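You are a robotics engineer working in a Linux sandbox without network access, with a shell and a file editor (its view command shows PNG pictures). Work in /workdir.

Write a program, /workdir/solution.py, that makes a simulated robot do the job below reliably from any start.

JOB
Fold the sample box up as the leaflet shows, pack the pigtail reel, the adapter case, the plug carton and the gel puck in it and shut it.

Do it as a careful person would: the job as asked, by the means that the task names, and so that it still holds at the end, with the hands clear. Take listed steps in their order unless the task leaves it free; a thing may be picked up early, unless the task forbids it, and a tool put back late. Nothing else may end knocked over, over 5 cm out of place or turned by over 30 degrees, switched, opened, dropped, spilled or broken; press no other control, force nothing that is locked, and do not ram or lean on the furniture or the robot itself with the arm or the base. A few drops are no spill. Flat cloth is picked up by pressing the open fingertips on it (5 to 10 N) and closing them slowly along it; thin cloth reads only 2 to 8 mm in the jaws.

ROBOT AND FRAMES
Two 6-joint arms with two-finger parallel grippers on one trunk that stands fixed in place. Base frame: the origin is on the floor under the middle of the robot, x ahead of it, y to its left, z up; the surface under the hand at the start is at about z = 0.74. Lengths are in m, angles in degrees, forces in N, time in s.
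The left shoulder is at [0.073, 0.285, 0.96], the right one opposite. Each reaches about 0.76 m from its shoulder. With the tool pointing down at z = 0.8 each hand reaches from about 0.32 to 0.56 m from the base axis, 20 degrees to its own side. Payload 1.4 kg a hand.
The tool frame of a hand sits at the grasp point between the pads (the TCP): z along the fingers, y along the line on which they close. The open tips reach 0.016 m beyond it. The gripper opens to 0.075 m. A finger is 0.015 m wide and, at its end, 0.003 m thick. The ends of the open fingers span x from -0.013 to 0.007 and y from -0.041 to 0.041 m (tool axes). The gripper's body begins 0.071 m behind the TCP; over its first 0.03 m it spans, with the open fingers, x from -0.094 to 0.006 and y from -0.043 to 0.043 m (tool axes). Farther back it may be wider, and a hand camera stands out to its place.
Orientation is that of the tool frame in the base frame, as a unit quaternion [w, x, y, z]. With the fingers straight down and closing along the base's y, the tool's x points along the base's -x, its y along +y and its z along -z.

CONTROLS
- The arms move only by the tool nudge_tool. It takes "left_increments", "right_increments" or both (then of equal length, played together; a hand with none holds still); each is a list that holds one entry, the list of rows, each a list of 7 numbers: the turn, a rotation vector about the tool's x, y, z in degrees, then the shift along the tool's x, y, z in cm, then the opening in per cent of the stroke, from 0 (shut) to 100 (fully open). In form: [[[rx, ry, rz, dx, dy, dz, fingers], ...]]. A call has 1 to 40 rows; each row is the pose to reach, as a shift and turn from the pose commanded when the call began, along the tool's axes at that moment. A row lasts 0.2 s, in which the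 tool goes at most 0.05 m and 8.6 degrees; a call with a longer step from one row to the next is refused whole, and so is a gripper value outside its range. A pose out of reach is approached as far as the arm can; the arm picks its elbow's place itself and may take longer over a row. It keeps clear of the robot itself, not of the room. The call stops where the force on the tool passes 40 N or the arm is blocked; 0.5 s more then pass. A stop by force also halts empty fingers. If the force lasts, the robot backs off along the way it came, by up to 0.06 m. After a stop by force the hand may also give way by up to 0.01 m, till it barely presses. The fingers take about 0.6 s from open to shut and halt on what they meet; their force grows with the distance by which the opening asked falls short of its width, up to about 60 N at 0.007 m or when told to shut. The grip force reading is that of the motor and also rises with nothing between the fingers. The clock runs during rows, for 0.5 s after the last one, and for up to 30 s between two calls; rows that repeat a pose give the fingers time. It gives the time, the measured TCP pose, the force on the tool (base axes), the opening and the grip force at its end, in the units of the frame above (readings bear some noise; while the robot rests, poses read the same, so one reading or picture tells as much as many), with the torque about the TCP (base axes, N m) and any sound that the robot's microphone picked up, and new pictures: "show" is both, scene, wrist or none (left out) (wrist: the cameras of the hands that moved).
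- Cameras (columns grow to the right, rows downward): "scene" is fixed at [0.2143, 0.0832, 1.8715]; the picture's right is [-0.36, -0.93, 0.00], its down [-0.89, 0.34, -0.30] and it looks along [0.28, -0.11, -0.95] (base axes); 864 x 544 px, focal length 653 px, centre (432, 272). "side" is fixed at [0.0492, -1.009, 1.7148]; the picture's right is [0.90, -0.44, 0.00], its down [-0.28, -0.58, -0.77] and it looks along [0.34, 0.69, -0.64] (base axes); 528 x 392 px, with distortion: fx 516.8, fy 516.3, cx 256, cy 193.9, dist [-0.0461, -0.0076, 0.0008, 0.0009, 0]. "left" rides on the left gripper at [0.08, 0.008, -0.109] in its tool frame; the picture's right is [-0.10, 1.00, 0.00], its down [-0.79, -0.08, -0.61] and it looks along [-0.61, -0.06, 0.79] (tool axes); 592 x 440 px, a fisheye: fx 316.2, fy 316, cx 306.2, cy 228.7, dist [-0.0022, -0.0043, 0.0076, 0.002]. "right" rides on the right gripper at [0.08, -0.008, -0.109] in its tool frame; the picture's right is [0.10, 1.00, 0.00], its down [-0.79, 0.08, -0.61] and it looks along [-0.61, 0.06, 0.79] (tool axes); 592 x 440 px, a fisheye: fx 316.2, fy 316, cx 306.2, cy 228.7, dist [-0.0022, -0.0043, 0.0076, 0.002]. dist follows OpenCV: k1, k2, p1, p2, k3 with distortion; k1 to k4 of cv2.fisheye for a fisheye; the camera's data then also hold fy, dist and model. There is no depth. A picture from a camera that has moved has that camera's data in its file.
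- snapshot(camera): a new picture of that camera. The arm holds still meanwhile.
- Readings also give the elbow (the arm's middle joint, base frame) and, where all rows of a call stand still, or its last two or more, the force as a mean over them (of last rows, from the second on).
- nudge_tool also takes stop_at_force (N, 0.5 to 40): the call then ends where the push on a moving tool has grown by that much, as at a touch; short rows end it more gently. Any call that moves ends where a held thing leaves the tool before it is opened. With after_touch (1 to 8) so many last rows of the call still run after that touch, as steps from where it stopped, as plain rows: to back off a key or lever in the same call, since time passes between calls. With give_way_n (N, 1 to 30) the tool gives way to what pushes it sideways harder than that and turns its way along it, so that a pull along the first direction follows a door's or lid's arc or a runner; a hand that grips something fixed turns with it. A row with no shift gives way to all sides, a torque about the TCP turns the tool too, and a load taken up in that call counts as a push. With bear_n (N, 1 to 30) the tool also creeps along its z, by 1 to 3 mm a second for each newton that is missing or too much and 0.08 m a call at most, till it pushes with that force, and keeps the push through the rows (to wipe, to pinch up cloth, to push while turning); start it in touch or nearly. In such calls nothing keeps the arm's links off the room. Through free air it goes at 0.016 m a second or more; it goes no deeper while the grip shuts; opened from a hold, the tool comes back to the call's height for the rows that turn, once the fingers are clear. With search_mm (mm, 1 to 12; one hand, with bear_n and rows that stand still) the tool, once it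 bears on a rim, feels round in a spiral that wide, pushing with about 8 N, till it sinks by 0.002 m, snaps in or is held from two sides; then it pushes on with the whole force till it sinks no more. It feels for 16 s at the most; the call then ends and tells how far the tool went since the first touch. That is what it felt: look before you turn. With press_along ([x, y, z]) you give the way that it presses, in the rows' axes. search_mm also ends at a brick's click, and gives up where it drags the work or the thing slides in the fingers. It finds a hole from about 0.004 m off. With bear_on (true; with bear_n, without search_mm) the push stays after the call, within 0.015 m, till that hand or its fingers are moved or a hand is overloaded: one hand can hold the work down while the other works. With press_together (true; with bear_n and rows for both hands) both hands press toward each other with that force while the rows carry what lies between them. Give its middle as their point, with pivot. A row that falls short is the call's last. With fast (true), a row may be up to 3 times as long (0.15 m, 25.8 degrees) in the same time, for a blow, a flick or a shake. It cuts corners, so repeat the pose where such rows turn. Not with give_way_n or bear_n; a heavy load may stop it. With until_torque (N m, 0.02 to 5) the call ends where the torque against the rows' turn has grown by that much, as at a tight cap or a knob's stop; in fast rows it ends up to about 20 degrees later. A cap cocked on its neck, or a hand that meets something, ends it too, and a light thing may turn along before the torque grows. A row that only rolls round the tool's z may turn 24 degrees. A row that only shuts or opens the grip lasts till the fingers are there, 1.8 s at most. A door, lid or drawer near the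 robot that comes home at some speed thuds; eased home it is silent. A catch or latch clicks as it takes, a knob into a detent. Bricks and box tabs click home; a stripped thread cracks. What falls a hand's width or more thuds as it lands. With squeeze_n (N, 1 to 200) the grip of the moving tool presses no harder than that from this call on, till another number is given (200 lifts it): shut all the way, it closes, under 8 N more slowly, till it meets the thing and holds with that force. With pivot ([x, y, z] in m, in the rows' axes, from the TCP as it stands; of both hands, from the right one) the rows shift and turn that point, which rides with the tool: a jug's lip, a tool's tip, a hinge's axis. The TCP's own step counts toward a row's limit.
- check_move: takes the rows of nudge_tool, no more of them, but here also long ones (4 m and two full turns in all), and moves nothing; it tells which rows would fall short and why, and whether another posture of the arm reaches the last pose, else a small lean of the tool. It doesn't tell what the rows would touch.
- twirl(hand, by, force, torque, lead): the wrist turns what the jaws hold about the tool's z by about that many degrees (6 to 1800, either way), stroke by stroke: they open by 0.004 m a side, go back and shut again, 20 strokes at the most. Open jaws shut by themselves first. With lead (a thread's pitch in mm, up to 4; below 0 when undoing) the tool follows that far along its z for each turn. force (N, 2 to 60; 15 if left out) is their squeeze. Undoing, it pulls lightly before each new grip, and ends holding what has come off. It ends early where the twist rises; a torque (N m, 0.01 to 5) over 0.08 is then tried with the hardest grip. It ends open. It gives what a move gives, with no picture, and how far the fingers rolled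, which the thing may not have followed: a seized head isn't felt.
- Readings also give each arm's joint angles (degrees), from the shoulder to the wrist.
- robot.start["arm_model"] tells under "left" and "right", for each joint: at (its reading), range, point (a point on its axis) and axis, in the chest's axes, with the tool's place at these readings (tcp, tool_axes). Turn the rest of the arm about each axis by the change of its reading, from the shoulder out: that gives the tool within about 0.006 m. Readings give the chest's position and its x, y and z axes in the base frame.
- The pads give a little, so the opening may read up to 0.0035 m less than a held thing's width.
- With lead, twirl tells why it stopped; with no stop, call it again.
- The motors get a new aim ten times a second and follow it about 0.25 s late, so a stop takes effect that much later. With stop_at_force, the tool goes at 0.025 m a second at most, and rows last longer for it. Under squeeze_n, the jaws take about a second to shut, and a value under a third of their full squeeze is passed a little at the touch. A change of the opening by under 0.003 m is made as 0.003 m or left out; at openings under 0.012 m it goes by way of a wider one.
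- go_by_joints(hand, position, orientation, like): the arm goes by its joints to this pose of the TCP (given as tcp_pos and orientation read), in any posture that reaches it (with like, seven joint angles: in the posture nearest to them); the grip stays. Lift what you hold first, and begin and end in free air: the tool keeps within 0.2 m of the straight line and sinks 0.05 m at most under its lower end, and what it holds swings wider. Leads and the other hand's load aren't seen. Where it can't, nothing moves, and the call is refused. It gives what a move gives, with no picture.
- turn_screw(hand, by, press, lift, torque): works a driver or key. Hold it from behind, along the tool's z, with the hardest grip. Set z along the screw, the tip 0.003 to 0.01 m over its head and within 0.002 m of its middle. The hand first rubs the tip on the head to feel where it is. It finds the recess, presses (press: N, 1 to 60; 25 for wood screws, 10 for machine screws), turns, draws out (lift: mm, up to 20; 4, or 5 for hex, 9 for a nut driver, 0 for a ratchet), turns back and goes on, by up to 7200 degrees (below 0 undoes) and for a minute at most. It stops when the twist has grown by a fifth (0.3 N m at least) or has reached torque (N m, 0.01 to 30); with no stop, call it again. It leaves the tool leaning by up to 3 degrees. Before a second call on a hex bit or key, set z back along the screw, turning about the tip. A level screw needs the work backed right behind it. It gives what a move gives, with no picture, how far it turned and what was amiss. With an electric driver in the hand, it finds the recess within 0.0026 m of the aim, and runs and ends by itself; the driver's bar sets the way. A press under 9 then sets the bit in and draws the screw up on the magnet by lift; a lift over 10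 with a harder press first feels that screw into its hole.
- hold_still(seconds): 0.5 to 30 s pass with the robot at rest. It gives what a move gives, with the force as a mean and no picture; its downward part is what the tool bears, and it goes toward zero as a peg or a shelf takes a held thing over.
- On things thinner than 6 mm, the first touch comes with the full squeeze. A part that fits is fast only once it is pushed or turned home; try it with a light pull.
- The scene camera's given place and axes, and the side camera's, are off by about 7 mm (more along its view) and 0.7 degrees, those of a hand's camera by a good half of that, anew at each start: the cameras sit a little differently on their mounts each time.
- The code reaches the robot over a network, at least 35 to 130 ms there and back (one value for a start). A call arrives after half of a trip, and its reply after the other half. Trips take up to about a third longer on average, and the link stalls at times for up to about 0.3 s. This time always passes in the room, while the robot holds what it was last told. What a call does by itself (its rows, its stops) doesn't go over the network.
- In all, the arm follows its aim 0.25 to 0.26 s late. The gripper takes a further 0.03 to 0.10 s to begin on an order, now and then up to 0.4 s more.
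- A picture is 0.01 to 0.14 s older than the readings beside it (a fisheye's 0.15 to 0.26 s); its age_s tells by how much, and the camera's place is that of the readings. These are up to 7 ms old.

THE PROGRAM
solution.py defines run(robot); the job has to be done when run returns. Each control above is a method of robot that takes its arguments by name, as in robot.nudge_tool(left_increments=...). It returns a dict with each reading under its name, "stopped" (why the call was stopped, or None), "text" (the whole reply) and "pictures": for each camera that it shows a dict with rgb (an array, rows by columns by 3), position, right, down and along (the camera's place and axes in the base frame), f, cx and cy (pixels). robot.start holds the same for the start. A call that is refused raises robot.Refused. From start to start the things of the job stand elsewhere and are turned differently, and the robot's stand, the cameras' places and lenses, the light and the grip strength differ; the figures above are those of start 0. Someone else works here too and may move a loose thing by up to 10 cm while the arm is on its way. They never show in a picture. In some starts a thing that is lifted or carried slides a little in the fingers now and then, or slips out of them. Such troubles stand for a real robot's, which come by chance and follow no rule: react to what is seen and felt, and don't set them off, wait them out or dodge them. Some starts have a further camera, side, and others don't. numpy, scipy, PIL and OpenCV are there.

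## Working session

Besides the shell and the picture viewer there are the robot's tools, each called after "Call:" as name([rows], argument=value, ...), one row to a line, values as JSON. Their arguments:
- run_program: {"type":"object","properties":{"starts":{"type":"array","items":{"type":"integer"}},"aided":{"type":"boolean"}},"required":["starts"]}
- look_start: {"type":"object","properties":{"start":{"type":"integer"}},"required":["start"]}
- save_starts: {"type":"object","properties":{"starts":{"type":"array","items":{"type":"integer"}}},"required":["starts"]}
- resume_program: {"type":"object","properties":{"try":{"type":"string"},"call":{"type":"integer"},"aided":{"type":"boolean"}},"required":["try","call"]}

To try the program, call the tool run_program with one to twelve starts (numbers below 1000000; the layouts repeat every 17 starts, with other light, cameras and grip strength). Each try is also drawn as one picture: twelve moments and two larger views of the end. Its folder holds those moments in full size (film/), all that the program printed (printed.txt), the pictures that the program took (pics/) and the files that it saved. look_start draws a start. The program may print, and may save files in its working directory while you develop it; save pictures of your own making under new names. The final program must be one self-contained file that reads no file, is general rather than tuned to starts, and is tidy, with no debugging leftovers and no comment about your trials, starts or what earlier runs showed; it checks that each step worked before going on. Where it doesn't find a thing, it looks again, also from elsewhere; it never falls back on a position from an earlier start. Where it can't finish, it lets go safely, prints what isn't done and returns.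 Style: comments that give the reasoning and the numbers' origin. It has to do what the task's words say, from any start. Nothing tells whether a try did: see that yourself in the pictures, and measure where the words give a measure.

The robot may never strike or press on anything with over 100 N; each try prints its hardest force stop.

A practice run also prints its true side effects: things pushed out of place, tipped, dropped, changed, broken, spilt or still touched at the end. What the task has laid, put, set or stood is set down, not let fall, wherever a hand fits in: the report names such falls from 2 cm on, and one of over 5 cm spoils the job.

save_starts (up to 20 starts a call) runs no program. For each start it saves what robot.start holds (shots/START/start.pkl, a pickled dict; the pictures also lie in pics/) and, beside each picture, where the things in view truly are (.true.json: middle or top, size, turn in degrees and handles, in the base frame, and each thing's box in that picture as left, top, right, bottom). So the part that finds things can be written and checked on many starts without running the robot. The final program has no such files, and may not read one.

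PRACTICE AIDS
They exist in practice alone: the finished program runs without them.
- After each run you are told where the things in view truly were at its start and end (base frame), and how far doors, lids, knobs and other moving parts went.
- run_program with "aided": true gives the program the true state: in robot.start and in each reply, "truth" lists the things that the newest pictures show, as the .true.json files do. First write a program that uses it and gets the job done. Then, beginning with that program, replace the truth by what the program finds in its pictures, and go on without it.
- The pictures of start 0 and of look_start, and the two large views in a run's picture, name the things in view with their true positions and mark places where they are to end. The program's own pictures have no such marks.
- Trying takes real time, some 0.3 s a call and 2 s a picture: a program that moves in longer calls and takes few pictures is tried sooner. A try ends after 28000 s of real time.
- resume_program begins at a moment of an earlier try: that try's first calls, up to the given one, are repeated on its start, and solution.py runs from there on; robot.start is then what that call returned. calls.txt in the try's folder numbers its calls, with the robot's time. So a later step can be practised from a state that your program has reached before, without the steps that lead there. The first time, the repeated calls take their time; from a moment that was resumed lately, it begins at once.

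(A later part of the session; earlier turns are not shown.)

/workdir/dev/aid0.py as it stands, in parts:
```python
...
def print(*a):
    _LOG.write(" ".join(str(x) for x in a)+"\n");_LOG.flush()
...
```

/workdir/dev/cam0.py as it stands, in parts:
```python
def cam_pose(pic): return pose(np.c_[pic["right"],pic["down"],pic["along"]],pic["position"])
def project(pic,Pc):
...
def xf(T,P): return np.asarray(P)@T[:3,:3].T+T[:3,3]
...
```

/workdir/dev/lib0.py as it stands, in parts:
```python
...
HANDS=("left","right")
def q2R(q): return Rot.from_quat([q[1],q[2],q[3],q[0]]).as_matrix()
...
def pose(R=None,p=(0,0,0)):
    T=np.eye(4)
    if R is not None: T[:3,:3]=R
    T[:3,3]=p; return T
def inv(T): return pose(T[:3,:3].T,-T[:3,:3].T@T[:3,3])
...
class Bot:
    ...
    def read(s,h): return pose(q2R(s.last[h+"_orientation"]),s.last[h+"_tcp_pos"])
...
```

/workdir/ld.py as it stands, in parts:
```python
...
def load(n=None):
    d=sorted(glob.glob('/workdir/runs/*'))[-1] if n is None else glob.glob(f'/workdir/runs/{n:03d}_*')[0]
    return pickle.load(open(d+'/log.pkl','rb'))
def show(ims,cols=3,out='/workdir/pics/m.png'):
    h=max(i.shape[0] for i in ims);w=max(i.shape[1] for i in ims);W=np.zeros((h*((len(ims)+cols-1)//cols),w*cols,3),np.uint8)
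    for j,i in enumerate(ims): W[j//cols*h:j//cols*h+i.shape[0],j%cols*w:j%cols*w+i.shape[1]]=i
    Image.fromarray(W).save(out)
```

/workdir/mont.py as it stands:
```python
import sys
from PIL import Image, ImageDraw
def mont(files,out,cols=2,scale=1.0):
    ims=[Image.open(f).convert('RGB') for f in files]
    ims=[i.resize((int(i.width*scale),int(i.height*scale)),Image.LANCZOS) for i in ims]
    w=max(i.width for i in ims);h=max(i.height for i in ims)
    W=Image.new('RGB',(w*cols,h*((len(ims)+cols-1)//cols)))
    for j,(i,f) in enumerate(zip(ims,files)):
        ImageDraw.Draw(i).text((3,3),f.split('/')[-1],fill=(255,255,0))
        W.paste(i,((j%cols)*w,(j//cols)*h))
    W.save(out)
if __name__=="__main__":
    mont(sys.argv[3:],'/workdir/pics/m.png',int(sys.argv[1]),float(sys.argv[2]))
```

```bash
cd /workdir; ls; cat mk lg ld.py; cat dev/lib0.py dev/kin0.py
```

```text
__pycache__
dev
geo.py
ld.py
lg
log.txt
mk
mont.py
pics
runs
shots
solution.py
start0
t1.py
t2.py
t3.pkl
t3.py
t4.py
t5.py
t6.py
#!/bin/bash
cd /workdir; cat dev/lib0.py dev/kin0.py dev/cam0.py dev/box0.py dev/aid0.py dev/$1.py > solution.py; python3 -m py_compile solution.py
#!/bin/bash
cat $(ls -d /workdir/runs/*|tail -1)/log.txt
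import glob,sys
for f in ('lib0','kin0','cam0','box0'): exec(open(f'/workdir/dev/{f}.py').read())
from PIL import Image
def load(n=None):
    d=sorted(glob.glob('/workdir/runs/*'))[-1] if n is None else glob.glob(f'/workdir/runs/{n:03d}_*')[0]
    return pickle.load(open(d+'/log.pkl','rb'))
def show(ims,cols=3,out='/workdir/pics/m.png'):
    h=max(i.shape[0] for i in ims);w=max(i.shape[1] for i in ims);W=np.zeros((h*((len(ims)+cols-1)//cols),w*cols,3),np.uint8)
    for j,i in enumerate(ims): W[j//cols*h:j//cols*h+i.shape[0],j%cols*w:j%cols*w+i.shape[1]]=i
    Image.fromarray(W).save(out)
import numpy as np, cv2, pickle, time, os
from scipy.spatial.transform import Rotation as Rot
np.set_printoptions(precision=4, suppress=True, linewidth=200)
HANDS=("left","right")
def q2R(q): return Rot.from_quat([q[1],q[2],q[3],q[0]]).as_matrix()
def R2q(R):
    x,y,z,w=Rot.from_matrix(R).as_quat(); return [float(w),float(x),float(y),float(z)]
def rotv(v): return Rot.from_rotvec(np.radians(np.asarray(v,float))).as_matrix()
def logR(R): return np.degrees(Rot.from_matrix(R).as_rotvec())
def Rx(a): return rotv([a,0,0])
def Ry(a): return rotv([0,a,0])
def Rz(a): return rotv([0,0,a])
def pose(R=None,p=(0,0,0)):
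    T=np.eye(4)
    if R is not None: T[:3,:3]=R
    T[:3,3]=p; return T
def inv(T): return pose(T[:3,:3].T,-T[:3,:3].T@T[:3,3])
DOWN=np.diag([-1.,1,-1])
class Bot:
    def __init__(s,robot):
        s.r=robot; s.last=robot.start; s.n=0
        s.cmd={h:s.read(h) for h in HANDS}
        s.grip={h:min(100.,robot.start[h+"_finger_gap"]/0.075*100) for h in HANDS}
        s.log=[]
    def read(s,h): return pose(q2R(s.last[h+"_orientation"]),s.last[h+"_tcp_pos"])
    def took(s,rep):
        s.n+=1
        s.last={**s.last,**rep}; s.log.append(rep); return rep
    def path(s,T0,g0,ways,v=0.03,w=7.):
        out=[]
        for T1,g1 in ways:
            d=T1[:3,3]-T0[:3,3]; r=logR(T0[:3,:3].T@T1[:3,:3])
            n=int(max(1,np.ceil(np.linalg.norm(d)/v-1e-6),np.ceil(np.linalg.norm(r)/w-1e-6)))
            for i in range(1,n+1): out.append((pose(T0[:3,:3]@rotv(r*i/n),T0[:3,3]+d*i/n),g1))
            T0=T1
        return out
    def move(s,left=None,right=None,v=0.03,w=7.,show="none",**kw):
        P={}
        for h,ways in (("left",left),("right",right)):
            if ways is None: continue
            if not isinstance(ways,list): ways=[ways]
            ww=[];g=s.grip[h]
            for x in ways:
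                if isinstance(x,tuple): T,g=x
                else: T=x
                ww.append((T,g))
            P[h]=s.path(s.cmd[h],s.grip[h],ww,v,w)
        n=max(len(p) for p in P.values())
        for h in P: P[h]+= [P[h][-1]]*(n-len(P[h]))
        for k in range(0,n,40):
            a={}
            for h in P:
                rows=[]
                for T,g in P[h][k:k+40]:
                    D=inv(s.cmd[h])@T
                    rows.append([float(x) for x in [*logR(D[:3,:3]),*(D[:3,3]*100),g]])
                a[h+"_increments"]=[rows]
            rep=s.took(s.r.nudge_tool(show=show if k+40>=n else "none",**a,**kw))
            for h in P: s.cmd[h],s.grip[h]=P[h][k:k+40][-1]
            rep["cmd"]=dict(s.cmd)
            if rep["stopped"]:
                print("STOP",s.n,rep["stopped"]); s.save(); raise SystemExit
        return rep
    def err(s,h):
        T=s.read(h);C=s.cmd[h]
        return f"{h} p={T[:3,3]} dp={np.round((T[:3,3]-C[:3,3])*1000,1)} dr={np.round(logR(T[:3,:3]@C[:3,:3].T),1)} F={s.last[h+'_contact_force']} q={s.last[h+'_joint angles']} gap={s.last[h+'_finger_gap']}"
    def save(s,name="log.pkl"): pickle.dump([s.r.start]+s.log,open(name,"wb"))
def tool(z,x,p):
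    z=np.array(z,float);z/=np.linalg.norm(z);x=np.array(x,float);x-=z*(x@z);x/=np.linalg.norm(x)
    return pose(np.c_[x,np.cross(z,x),z],p)
SIGN={"left":-1,"right":1}
QLO=np.array([-148,-88,2,-88,2,-118.]);QHI=np.array([173,118,175,88,178,118.])
UPPER,FORE,KINK,NECK=0.264,0.2523,13.76,0.074
WRIST=np.array([-0.044,0,-0.1664])
def links(h,q):
    s=SIGN[h];A=Rz(s*q[0]);S=np.array([.06,-.3*s,.96])+A@[.02,0,0]
    E=S+A@Ry(q[1])@[0,0,UPPER];J=E+A@Ry(q[1]+q[2]-KINK)@[0,0,FORE]
    N=A@Ry(q[1]+q[2]+q[3]);W=J+N@[0,0,NECK];R=N@Rx(s*(q[4]-90))@Rz(s*q[5])
    return S,E,J,W,N,pose(R,W-R@WRIST)
def fk(h,q): return links(h,q)[-1]
def ik(h,T):
    s=SIGN[h];W=T[:3,3]+T[:3,:3]@WRIST-[.06,-.3*s,.96]
    az=np.arctan2(W[1],W[0]);c,n=np.cos(az),np.sin(az);M=np.array([[c,n,0],[-n,c,0],[0,0,1]])@T[:3,:3]
    phi=np.arctan2(M[0,2],M[2,2])%(2*np.pi);b=np.arcsin(np.clip(-M[1,2],-1,1));roll=np.arctan2(M[1,0],M[1,1])
    r=np.hypot(W[0],W[1])-.02-NECK*np.sin(phi);z=W[2]-NECK*np.cos(phi);d=np.hypot(r,z)
    cb=(d*d-UPPER**2-FORE**2)/(2*UPPER*FORE);bend=np.arccos(np.clip(cb,-1,1))
    q2=np.arctan2(r,z)-np.arctan2(FORE*np.sin(bend),UPPER+FORE*np.cos(bend));q3=bend+np.radians(KINK)
    q=np.degrees([s*az,q2,q3,phi-q2-q3,s*b+np.pi/2,s*roll])
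    m=min((q-QLO).min(),(QHI-q).min(),(UPPER+FORE-d)*1000)
    return q,m
def q6(rep,h): return np.delete(np.array(rep[h+"_joint angles"],float),2)
def jac(h,q,point=(0,0,0)):
    """m per rad of a point given in the tool frame, and the joints' axes"""
    s=SIGN[h];S,E,J,W,N,T=links(h,q);n=N[:,1];p=xf(T,point)
    ax=np.array([[0,0,s],n,n,n,s*N[:,0],s*T[:3,2]]);at=np.array([[.06,-.3*s,0],S,E,J,W,W])
    return np.vstack([np.cross(ax,p-at).T,ax.T])
KP=np.array([80,80,80,10,10,10.])
STICK=np.array([.4,1.15,1.15,.9,.8,.6])
class Way:
    def __init__(s,T,grip=None,push=(0,0,0),v=.02,w=6.,wait=0): s.T,s.grip,s.push,s.v,s.w,s.wait=T,grip,np.array(push,float),v,w,wait
class Bot2(Bot):
    def __init__(s,robot):
        super().__init__(robot)
        s.aim=dict(s.cmd);s.push={h:np.zeros(3) for h in HANDS};s.lead={h:np.zeros(6) for h in HANDS}
    def rows(s,h,ways):
        T0,g,f0=s.aim[h],s.grip[h],s.push[h];q0=ik(h,T0)[0];lead=s.lead[h];out=[]
        for W in ways:
            g=g if W.grip is None else W.grip
            P=s.path(T0,g,[(W.T,g)],W.v,W.w);n=max(len(P),int(np.ceil(np.linalg.norm(W.push-f0)/4)))
            if n>len(P):
                d=W.T[:3,3]-T0[:3,3];r=logR(T0[:3,:3].T@W.T[:3,:3]);P=[(pose(T0[:3,:3]@rotv(r*i/n),T0[:3,3]+d*i/n),g) for i in range(1,n+1)]
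            for i,(T,_) in enumerate(P):
                f=f0+(W.push-f0)*(i+1)/n;q,m=ik(h,T)
                if m<0: print("UNREACHABLE",h,q,m)
                lead=np.clip(lead+(q-q0)*4,-STICK,STICK);q0=q
                out.append((fk(h,q+lead+np.degrees(jac(h,q,TIP)[:3].T@f/KP)),g))
            out+=[out[-1]]*W.wait
            T0,f0=W.T,W.push
        s.aim[h],s.push[h],s.lead[h]=T0,f0,lead
        return out
    def go(s,left=None,right=None,show="none",**kw):
        a={h:s.rows(h,w if isinstance(w,list) else [w]) for h,w in (("left",left),("right",right)) if w is not None}
        return s.move(v=.049,w=8.5,show=show,**a,**kw)
```

```bash
cd /workdir; cat dev/cam0.py dev/box0.py dev/aid0.py dev/e8.py
```

```text
def cam_pose(pic): return pose(np.c_[pic["right"],pic["down"],pic["along"]],pic["position"])
def project(pic,Pc):
    Pc=np.asarray(Pc,float); x,y,z=Pc[...,0],Pc[...,1],Pc[...,2]
    fx=pic["f"];fy=pic.get("fy",fx)
    if pic.get("model")=="fisheye":
        r=np.hypot(x,y)+1e-12; t=np.arctan2(r,z); k=pic["dist"]; t2=t*t
        s=t*(1+t2*(k[0]+t2*(k[1]+t2*(k[2]+t2*k[3]))))/r
        a,b=x*s,y*s
    else:
        z=np.maximum(z,1e-6); a,b=x/z,y/z
        if "dist" in pic:
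            k1,k2,p1,p2,k3=pic["dist"]; r2=a*a+b*b; s=1+r2*(k1+r2*(k2+r2*k3))
            a,b=a*s+2*p1*a*b+p2*(r2+2*a*a),b*s+p1*(r2+2*b*b)+2*p2*a*b
    return np.stack([fx*a+pic["cx"],fy*b+pic["cy"]],-1)
def xf(T,P): return np.asarray(P)@T[:3,:3].T+T[:3,3]
def rectify(pic,T_cam_plane,xr,yr,res,z=0.):
    X,Y=np.meshgrid(np.arange(xr[0],xr[1],res),np.arange(yr[1],yr[0],-res))
    uv=project(pic,xf(T_cam_plane,np.stack([X,Y,X*0+z],-1))).astype(np.float32)
    return cv2.remap(pic["rgb"],uv[...,0]-.5,uv[...,1]-.5,cv2.INTER_CUBIC)
CARD=0.003
def _mirror(poly): return [(-x,y) for x,y in poly][::-1]
def _sym(half): return list(half)+_mirror(half)
SHAPE={'side': 136.5, 'ear': 134.6, 'iw2': 85.8, 'lid2': 87, 'ear_in': 94.9, 'fe': -131.7, 'fe_c': -111.9, 'fe_x': 124.6, 'be': 125.7, 'be_c': 105.5, 'be_x': 124.5, 'fw': 93.0, 'iw': 88.6, 'iw_end': -171.2, 'tab': -174.1, 'tab0': 34.5, 'tab1': 66.1, 'bw': 91.4, 'lid': 87, 'w0': 127.2, 'w1x': 100, 'w1y': 132.8, 'w2x': 112, 'w2y': 146.4, 'w3y': 168.4, 'wx': 123.9, 'w4y': 243.5, 'w5y': 258.2, 'fl0': 82.5, 'fl1': 70.2, 'fl': 301.3, 's0': 32.2, 's1': 68.7, 'sy0': -72.1, 'sy1': -67.5}
def make_panels(S):
    g=type("g",(),S)
    side=[(91.5,-73.2),(g.side,-73.2),(g.side,73.2),(91.5,73.2)]
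    fe=[(g.ear_in,g.fe),(g.fe_x,g.fe),(g.ear,g.fe_c),(g.ear,-73.2),(g.ear_in,-73.2)]
    be=[(g.ear_in,73.2),(g.ear,73.2),(g.ear,g.be_c),(g.be_x,g.be),(g.ear_in,g.be)]
    wing=[(87,g.w0),(g.w1x,g.w1y),(g.w2x,g.w2y),(g.wx,g.w3y),(g.wx,g.w4y),(87,g.w5y)]
    P={"base":(None,None,None,_sym([(91.5,-76.5),(91.5,76.5)]))}
    for n,s in (("r",1),("l",-1)):
        f=(lambda p:p) if s>0 else _mirror
        P[n+"s"]=("base",(91.5*s,0),(0,-s),f(side))
        P[n+"fe"]=(n+"s",(0,-73.2),(-1,0),f(fe))
        P[n+"be"]=(n+"s",(0,73.2),(1,0),f(be))
    P["fw"]=("base",(0,-76.5),(-1,0),_sym([(g.fw,-121.7),(g.fw,-76.5)]))
    P["wt"]=("fw",(0,-121.7),(-1,0),_sym([(g.iw,-128.4),(g.iw,-121.7)]))
    P["iw"]=("wt",(0,-128.4),(-1,0),_sym([(g.tab0-1.5,g.iw_end),(g.tab0,g.tab),(g.tab1,g.tab),(g.tab1+1.5,g.iw_end),(g.iw2,g.iw_end),(g.iw,-128.4)]))
    P["bw"]=("base",(0,76.5),(1,0),_sym([(g.bw,76.5),(g.bw,121.3)]))
    P["lid"]=("bw",(0,121.3),(1,0),_sym([(87,121.3),(87,264.5)]))
    P["rw"]=("lid",(87,0),(0,-1),wing);P["lw"]=("lid",(-87,0),(0,1),_mirror(wing))
    P["flap"]=("lid",(0,264.5),(1,0),_sym([(g.fl0,264.5),(g.fl1,g.fl)]))
    P={n:(p,None if p is None else np.array([*v,1.5])/1000,None if p is None else np.array([*a,0.]),np.array(poly)/1000) for n,(p,v,a,poly) in P.items()}
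    slot=[(g.s0,g.sy0),(g.s0,g.sy1),(g.s1,g.sy1),(g.s1,g.sy0)]
    return P,[np.array(slot)/1000,np.array(_mirror(slot))/1000]
PANELS,SLOTS=make_panels(SHAPE)
def frames(ang):
    F={}
    for n,(par,piv,ax,_) in PANELS.items():
        if par is None: F[n]=np.eye(4);continue
        R=rotv(ax*ang.get(n,0.));F[n]=F[par]@pose(R,piv-R@piv)
    return F
def in_poly(poly,p):
    a=poly[None];b=np.roll(poly,-1,0)[None];x=p[:,None,0];y=p[:,None,1]
    c=(a[...,1]>y)!=(b[...,1]>y)
    c&=x<a[...,0]+(y-a[...,1])*(b[...,0]-a[...,0])/(b[...,1]-a[...,1]+1e-15)
    return c.sum(1)%2==1
def rim_samples(step=0.005,counts=None):
    out=[];cn=[]
    for k,(n,poly) in enumerate([(n,v[3]) for n,v in PANELS.items()]+[("base",s) for s in SLOTS]):
        for a,b in zip(poly,np.roll(poly,-1,0)):
            L=np.linalg.norm(b-a);t=(b-a)/L
            m=int(round(L/step)) if counts is None else counts[len(cn)];cn.append(m)
            for i in range(m):
                p=a+(b-a)*(i+.5)/m;out.append((list(PANELS).index(n),*p,t[1],-t[0]))
    o=np.array(out);return o[:,0].astype(int),o[:,1:3],o[:,3:5],cn
RIM=rim_samples()
def hits(F,eye,dirs):
    """distance along each ray to the nearest panel, and which"""
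    best=np.full(len(dirs),np.inf);who=np.full(len(dirs),-1)
    for k,(n,T) in enumerate(F.items()):
        o=T[:3,:3].T@(eye-T[:3,3]);d=dirs@T[:3,:3]
        for z in (0,CARD):
            t=(z-o[2])/np.where(abs(d[:,2])<1e-9,1e-9,d[:,2]);p=o[:2]+t[:,None]*d[:,:2]
            ok=(t>0)&(t<best)&in_poly(PANELS[n][3],p)
            if n=="base":
                for s in SLOTS: ok&=~in_poly(s,p)
            best[ok]=t[ok];who[ok]=k
    return best,who
def place(F,idx,P):
    M=np.array(list(F.values()))[idx];return np.einsum("nij,nj->ni",M[:,:3,:3],P)+M[:,:3,3]
def outline(pic,C,ang,rim=None):
    """C: camera in box frame. Rim points seen against the background: panel, point in panel, pixel, outward normal"""
    idx,p,nrm,_=rim or RIM;F=frames(ang);eye=C[:3,3];Ci=inv(C);n=len(idx)
    P=np.c_[p,np.full(n,CARD/2)];X=place(F,idx,P)
    R=np.array(list(F.values()))[idx][:,:3,:3];out=np.einsum("nij,nj->ni",R[:,:,:2],nrm);up=R[:,:,2];tan=np.cross(up,out)
    view=X-eye;dist=np.linalg.norm(view,axis=1);view/=dist[:,None]
    facing=(out*view).sum(1)<0
    P[:,2]-=np.where(facing,0,np.sign((up*view).sum(1))*CARD/2);X=place(F,idx,P)
    side=np.cross(view,tan);side/=np.linalg.norm(side,axis=1)[:,None]+1e-9;side*=np.sign((side*out).sum(1))[:,None]
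    uv=project(pic,xf(Ci,X));tn=project(pic,xf(Ci,X+.001*tan))-uv;nn=np.c_[tn[:,1],-tn[:,0]];nn/=np.linalg.norm(nn,axis=1)[:,None]+1e-9
    nn*=np.sign(((project(pic,xf(Ci,X+.001*side))-uv)*nn).sum(1))[:,None]
    h,w=pic["rgb"].shape[:2]
    ok=(uv[:,0]>4)&(uv[:,0]<w-4)&(uv[:,1]>4)&(uv[:,1]<h-4)&(xf(Ci,X)[:,2]>0.01)
    k=np.flatnonzero(ok);Y=X[k]+side[k]*np.maximum(.0022,2.5*dist[k]/pic["f"])[:,None]
    k=k[hits(F,eye,Y-eye)[1]<0]
    return idx[k],P[k],uv[k],nn[k],k
def tone(pic):
    if "tone" not in pic:
        a=pic["rgb"].astype(np.float32);pic["tone"]=np.dstack([a[...,0]-a[...,2],a.sum(2)+30])
    return pic["tone"]
def find_edges(pic,uv,nn,reach):
    s=np.arange(-reach-4,reach+4.01,.5);q=(uv[:,None]+nn[:,None]*s[None,:,None]-.5).astype(np.float32)
    t=cv2.remap(tone(pic),q[...,0],q[...,1],cv2.INTER_LINEAR,borderValue=(0,1));v=t[...,0];c=v/t[...,1]
    m=len(s)-16;i=np.arange(m)+8
    cin=np.max([c[:,i-k] for k in (4,6,8)],0);cout=np.min([c[:,i+k] for k in (3,5,7)],0)
    step=c[:,i-3]-c[:,i+3]+c[:,i-1]-c[:,i+1]
    score=np.where((cin>.09)&(cout<-.05),step*(1-.5*(s[i]/reach)**2),0)
    j=i[score.argmax(1)];good=score.max(1)>.12
    w=v[np.arange(len(v))[:,None],j[:,None]+np.arange(-6,7)];g=np.maximum(w[:,:-1]-w[:,1:],0)**2
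    return s[j]+(g*(np.arange(12)-5.5)*.5).sum(1)/(g.sum(1)+1e-9),good
def nudge(C,x): return C@pose(rotv(x[:3]),x[3:6]/1000)
def track(pic,C,ang,free=(),reaches=(30,20,12,6,3,3),sig=(3.,10.),sa=20.):
    C0=C;x=np.zeros(6+len(free));a0=np.array([ang.get(n,0.) for n in free]);W=1/np.r_[[sig[0]]*3,[sig[1]]*3,[sa]*len(free)]
    st=lambda x:(nudge(C0,x),{**ang,**dict(zip(free,a0+x[6:]))})
    for reach in reaches:
        C,A=st(x);idx,P,uv,nn,k=outline(pic,C,A)
        if len(idx)<10: return C,A,0,0,99
        off,good=find_edges(pic,uv,nn,reach);tot=len(idx)
        idx,P,nn,tg=idx[good],P[good],nn[good],(uv+nn*off[:,None])[good]
        if len(idx)<10: return C,A,0,tot,99
        def res(x):
            C,A=st(x);return ((project(pic,xf(inv(C),place(frames(A),idx,P)))-tg)*nn).sum(1)
        r=res(x);J=np.array([(res(x+e*.01)-r)/.01 for e in np.eye(len(x))]).T;d=np.zeros(len(x))
        for sc in np.geomspace(reach/2,max(.6,reach/8),5):
            w=1/(1+((r+J@d)/sc)**2)/max(1.,sc)**2
            d=-np.linalg.solve(J.T@(J*w[:,None])+np.diag(W**2),J.T@(w*r)+W**2*x)
        x=x+d
    r=res(x);C,A=st(x)
    return C,A,int((abs(r)<1.5).sum()),tot,float(np.median(abs(r)))
def draw(pic,C,ang,scale=1):
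    im=cv2.resize(pic["rgb"],None,fx=scale,fy=scale,interpolation=cv2.INTER_CUBIC);idx,p,_,_=RIM
    X=place(frames(ang),idx,np.c_[p,np.full(len(p),CARD/2)]);Xc=xf(inv(C),X)
    for u in project(pic,Xc)[Xc[:,2]>0]: cv2.circle(im,tuple(int(v) for v in np.clip(u*scale,-9,9999)),1,(255,0,0),-1)
    return im
TIP=np.array([-0.003,0,0.016])
def tip_at(z,x,p):
    T=tool(z,x,p);T[:3,3]-=T[:3,:3]@TIP;return T
def tip(T): return T[:3,:3]@TIP+T[:3,3]
SH={"left front ear":"lfe","left back ear":"lbe","right front ear":"rfe","right back ear":"rbe","left side":"ls","right side":"rs","front wall":"fw","wall top":"wt","inner wall":"iw","back wall":"bw","lid":"lid","lid flap":"flap","left lid wing":"lw","right lid wing":"rw"}
def tr(b):
    o=[]
    for t in b.last.get("truth",[]):
        n=t["name"]
        if n=="sample box": o.insert(0,f"box {t['centre']} {t['yaw']} t{t['tilt']}")
        elif "now" in t and abs(t["now"])>0.4: o.append(f"{SH[n[11:]]}={t['now']}")
    return " ".join(o)
def true_box(b):
    for t in b.last["truth"]:
        if t["name"]=="sample box": return pose(Rz(t["yaw"]),[*t["centre"][:2],0.74])
def say(b,msg,B,*hs):
    s=f"[{b.n}] {msg}: "
    for h in hs:
        T=b.read(h)
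        s+=f"{h[0]} tip={np.round(tip(inv(B)@T)*1000,1)} cmd={np.round(tip(inv(B)@b.cmd[h])*1000,1)} dr={np.round(logR(B[:3,:3].T@T[:3,:3]@b.cmd[h][:3,:3].T@B[:3,:3]),1)} F={np.round(B[:3,:3].T@b.last[h+'_contact_force'],1)} "
    extra=[l for l in b.last["text"].split("\n") if not any(l.startswith(k) for k in("left_","right_","time","chest","left joints","right joints","taken"))]
    print(s,tr(b),extra if extra else "")
_LOG=open("log.txt","w")
def print(*a):
    _LOG.write(" ".join(str(x) for x in a)+"\n");_LOG.flush()
def ftip(z,x,p,side,gap):
    T=tool(z,x,p);T[:3,3]-=T[:3,:3]@[0,side*(gap/2+.0015),0.016];return T
def angles(b): 
    A=getattr(b,"ang",{})
    for t in b.last.get("truth",[]):
        if "now" in t: A[SH[t["name"][11:]]]=t["now"]
    b.ang=A;return A
def look(b,h,settle=.5):
    if settle: b.took(b.r.hold_still(seconds=settle))
    pic=b.took(b.r.snapshot(camera=h))["pictures"][h]
    B=true_box(b);C,A,n,tot,med=track(pic,inv(B)@cam_pose(pic),angles(b))
    pic.pop("tone");b.log[-1]["C"]=C;b.log[-1]["ang"]=dict(A)
    Bh=cam_pose(pic)@inv(C)
    print(f"[{b.n}] look {h} {n}/{tot} {med:.2f} tip={np.round(tip(inv(Bh)@b.read(h))*1000,1)}",tr(b))
    return Bh
def run(robot):
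    b=Bot2(robot); B=true_box(b); Rb=B[:3,:3]
    Lz,Lx=[-.5,0,-1],[0,-1,0]
    n=np.array([.89,.45,0]);t=np.array([.45,-.89,0]);c=np.array([-.1296,-.1218,0]);up=np.array([0,0,1.])
    gap=.045;Bh=B
    def P(p,f=(0,0,0),tilt=12,**k):
        z=n*np.sin(np.radians(tilt))-up*np.cos(np.radians(tilt))
        return Way(Bh@ftip(z,t,p,-1,gap),gap/.075*100,Rb@np.array(f,float),**k)
    def rep(m):
        T=inv(Bh)@b.read("left");p=xf(T,[0,-(gap/2+.0015),.016])
        print(f"[{b.n}] {m} tip={np.round(p*1000,1)} F={np.round(B[:3,:3].T@b.last['left_contact_force'],1)}",tr(b))
    print(tool(-up,t,[0,0,0])[:3,1])
    b.go(right=Way(B@tip_at(Lz,Lx,[.02,-.04,.04]),0),left=P(c-.015*n+.04*up))
    b.go(right=[Way(B@tip_at(Lz,Lx,[.02,-.04,.003]),v=.01),Way(B@tip_at(Lz,Lx,[.02,-.04,.003]),push=(0,0,-16))],left=P(c-.015*n+.015*up))
    Bh=look(b,"left")
    b.go(left=[P(c-.015*n,-2*up,v=.005),P(c,2*n-2*up,v=.005),P(c,7*n-up)],show="wrist");rep("in")
    for a in (8,16,24,32,40,48,56):
        F=frames({"lfe":a})["lfe"]
        b.go(left=P(xf(F,c),F[:3,:3]@(7*n+1.5*up)),show="wrist");rep(f"up {a}")
    b.go(left=P(xf(F,c)-.03*n-.01*up),show="wrist");rep("released")
    b.took(robot.hold_still(seconds=10));b.took(robot.snapshot(camera="left"));rep(f"  wait")
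    b.save()
```

```bash
cd /workdir; sed -i 's/ftip(z,t,p,-1,gap)/ftip(z,t,p,1,gap)/; s/\[0,-(gap\/2+.0015),.016\]/[0,(gap\/2+.0015),.016]/' dev/e8.py; ./mk e8; ls shots/8 shots/8/pics; python3 -c "
import json
d=json.load(open([f for f in __import__('glob').glob('shots/8/pics/*scene*.true.json')][0]))
for t in (d if isinstance(d,list) else d.get('truth',d)): print(t)
"
```

```text
shots/8:
pics
start.pkl

shots/8/pics:
000_left.json
000_left.png
000_left.true.json
000_right.json
000_right.png
000_right.true.json
000_scene.json
000_scene.png
000_scene.true.json
000_side.json
000_side.png
000_side.true.json
time_s
things
```

Call:
run_program(starts=[8], aided=true)

```text
start 8: the program ran to its end; ended at 28 s after 15 calls; force stops 0; side effects: wb box is still touched; picture: runs/013_start8/film.png
truly, at the start (base frame, m): sample box middle [0.405, -0.031, 0.741], turned -89.0 degrees; pigtail reel middle [0.48, 0.312, 0.75], turned 4.0 degrees; sample box inside top [0.406, -0.031, 0.743], turned -89.0 degrees; adapter case middle [0.579, -0.227, 0.75], turned -121.0 degrees; plug carton middle [0.269, 0.209, 0.749], turned -17.0 degrees; gel puck middle [0.45, -0.275, 0.749], turned 174.0 degrees; sample box left front ear middle [0.302, 0.082, 0.741], turned to -0.0 degrees (shut 90.0, open 0.0); sample box left side middle [0.403, 0.083, 0.741], turned to 0.0 degrees (shut 90.0, open 0.0); sample box front wall middle [0.305, -0.032, 0.741], turned to -0.0 degrees (shut 90.0, open 0.0); sample box wall top middle [0.279, -0.032, 0.741], turned to -0.0 degrees (shut 90.0, open 0.0); sample box inner wall middle [0.254, -0.032, 0.741], turned to 0.0 degrees (shut 90.0, open 0.0); sample box left back ear middle [0.502, 0.084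, 0.741], turned to 0.0 degrees (shut 90.0, open 0.0); sample box back wall middle [0.504, -0.03, 0.741], turned to -0.0 degrees (shut 90.0, open 0.0); sample box right front ear middle [0.304, -0.146, 0.741], turned to -0.0 degrees (shut 90.0, open 0.0); sample box left lid wing middle [0.6, 0.076, 0.741], turned to 0.0 degrees (shut 90.0, open 0.0); sample box right side middle [0.406, -0.145, 0.741], turned to 0.0 degrees (shut 90.0, open 0.0)
truly, at the end (base frame, m): sample box middle [0.404, -0.03, 0.741], turned -89.0 degrees; pigtail reel middle [0.48, 0.312, 0.75], turned 4.0 degrees; sample box inside top [0.406, -0.03, 0.743], turned -89.0 degrees; adapter case middle [0.579, -0.227, 0.75], turned -121.0 degrees; plug carton middle [0.269, 0.209, 0.749], turned -17.0 degrees; gel puck middle [0.45, -0.275, 0.749], turned 174.0 degrees; sample box left front ear middle [0.301, 0.082, 0.742], turned to 0.0 degrees (shut 90.0, open 0.0); sample box front wall middle [0.305, -0.031, 0.741], turned to 0.0 degrees (shut 90.0, open 0.0); sample box right side middle [0.406, -0.145, 0.742], turned to 0.0 degrees (shut 90.0, open 0.0); sample box wall top middle [0.279, -0.032, 0.742], turned to -0.0 degrees (shut 90.0, open 0.0); sample box right front ear middle [0.304, -0.146, 0.742], turned to 0.0 degrees (shut 90.0, open 0.0); sample box inner wall middle [0.254, -0.032, 0.742], turned to -0.0 degrees (shut 90.0, open 0.0); sample box left side middle [0.403, 0.084, 0.742], turned to 0.0 degrees (shut 90.0, open 0.0); sample box back wall middle [0.504, -0.029, 0.741], turned to 0.0 degrees (shut 90.0, open 0.0); sample box right back ear middle [0.504, -0.143, 0.742], turned to 0.0 degrees (shut 90.0, open 0.0); sample box left back ear middle [0.502, 0.085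, 0.742], turned to 0.0 degrees (shut 90.0, open 0.0)
truly, parts that move: sample box left front ear turns from 90 (shut) to 0 (open) degrees: -0 at the start, -0 to -0 on the way, 0 at the end; sample box left side turns from 90 (shut) to 0 (open) degrees: 0 at the start, 0 to 0 on the way, 0 at the end; sample box front wall turns from 90 (shut) to 0 (open) degrees: -0 at the start, -0 to -0 on the way, 0 at the end; sample box wall top turns from 90 (shut) to 0 (open) degrees: -0 at the start, -0 to -0 on the way, -0 at the end; sample box inner wall turns from 90 (shut) to 0 (open) degrees: 0 at the start, 0 to 0 on the way, -0 at the end; sample box left back ear turns from 90 (shut) to 0 (open) degrees: 0 at the start, 0 to 0 on the way, 0 at the end; sample box back wall turns from 90 (shut) to 0 (open) degrees: -0 at the start, -0 to -0 on the way, 0 at the end; sample box right front ear turns from 90 (shut) to 0 (open) degrees: -0 at the start, -0 to -0 on the way, 0 at the end
```

```bash
cd /workdir; ./lg; ls runs/013_start8/pics; python3 mont.py 3 0.8 $(ls runs/013_start8/pics/*left.png | head -9)
```

```text
[-0.8924 -0.4512  0.    ]
[4] look left 184/303 0.09 tip=[-128.1 -116.    11.1] box [0.405, -0.031, 0.741] -89.0 t0
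[5] in tip=[-99.3 -92.5   9.3] F=[-0.8 -0.5  0. ] box [0.405, -0.03, 0.741] -89.0 t0
[6] up 8 tip=[-87.  -81.4  26.2] F=[ 0.5 -0.  -0.4] box [0.404, -0.03, 0.741] -89.0 t0
[7] up 16 tip=[-85.8 -77.8  33.4] F=[ 0.9 -0.9 -1.6] box [0.404, -0.03, 0.741] -89.0 t0
[8] up 24 tip=[-86.5 -76.5  38.8] F=[ 0.6 -0.2 -0.1] box [0.404, -0.03, 0.741] -89.0 t0
[9] up 32 tip=[-89.  -75.3  43.9] F=[ 0.6  0.1 -1.2] box [0.404, -0.03, 0.741] -89.0 t0
[10] up 40 tip=[-89.7 -73.2  48.9] F=[ 0.3  0.2 -1. ] box [0.404, -0.03, 0.741] -89.0 t0
[11] up 48 tip=[-92.  -72.5  51.6] F=[ 0.2 -0.3 -0.2] box [0.404, -0.03, 0.741] -89.0 t0
[12] up 56 tip=[-90.4 -68.1  57.9] F=[-0.6 -1.3 -1.3] box [0.404, -0.03, 0.741] -89.0 t0
[13] released tip=[-151.7 -118.6   27.7] F=[ 0.9  0.6 -0.9] box [0.404, -0.03, 0.741] -89.0 t0
[15]   wait tip=[-153.3 -118.9   28.7] F=[ 0.6  1.3 -0.9] box [0.404, -0.03, 0.741] -89.0 t0
000_left.json
000_left.png
000_right.json
000_right.png
000_scene.json
000_scene.png
000_side.json
000_side.png
005_left.json
005_left.png
006_left.json
006_left.png
008_left.json
008_left.png
009_left.json
009_left.png
010_left.json
010_left.png
011_left.json
011_left.png
012_left.json
012_left.png
013_left.json
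013_left.png
014_left.json
014_left.png
016_left.json
016_left.png
019_left.json
019_left.png
```

View /workdir/pics/m.png

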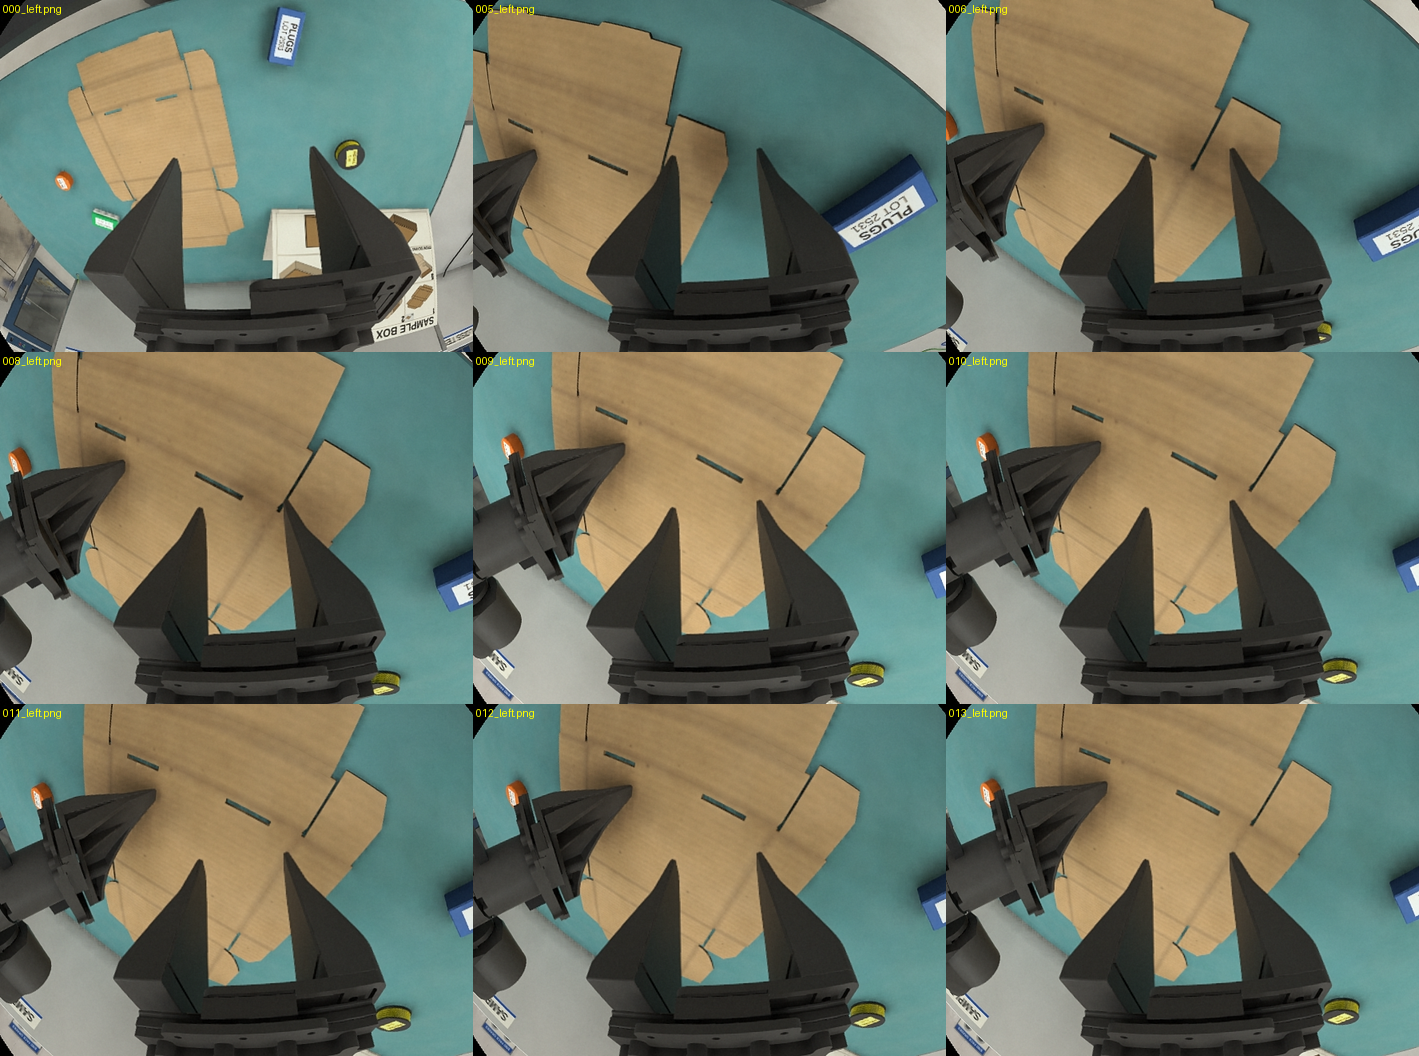

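```bash
cd /workdir; cat > t7.py <<'E'
exec(open('ld.py').read())
ims=[]
for s in (8,3,5):
    st=pickle.load(open(f'shots/{s}/start.pkl','rb'))
    for h in HANDS:
        p=st['pictures'][h];T=pose(q2R(st[h+'_orientation']),st[h+'_tcp_pos']);C=inv(cam_pose(p))@T
        g=st[h+'_finger_gap']
        for sd in (-1,1):
            pts=np.array([[x,sd*(g/2+t),.016] for x in (.007,-.008) for t in (0,.003)]+[[.007,sd*g/2,z] for z in (0,-.02)])
            uv=project(p,xf(C,pts));c=uv[0].astype(int)
            im=cv2.resize(p['rgb'][c[1]-20:c[1]+40,c[0]-30:c[0]+30],None,fx=5.5,fy=5.5,interpolation=cv2.INTER_CUBIC)
            im=np.clip(255*(im/255.)**.6,0,255).astype(np.uint8)
            for u in uv: cv2.circle(im,tuple(((u-c+[30,20])*5.5).astype(int).tolist()),2,(255,0,0),-1)
            ims.append(im)
show(ims,4)
E
python3 t7.py
```

```text
(no output)
```

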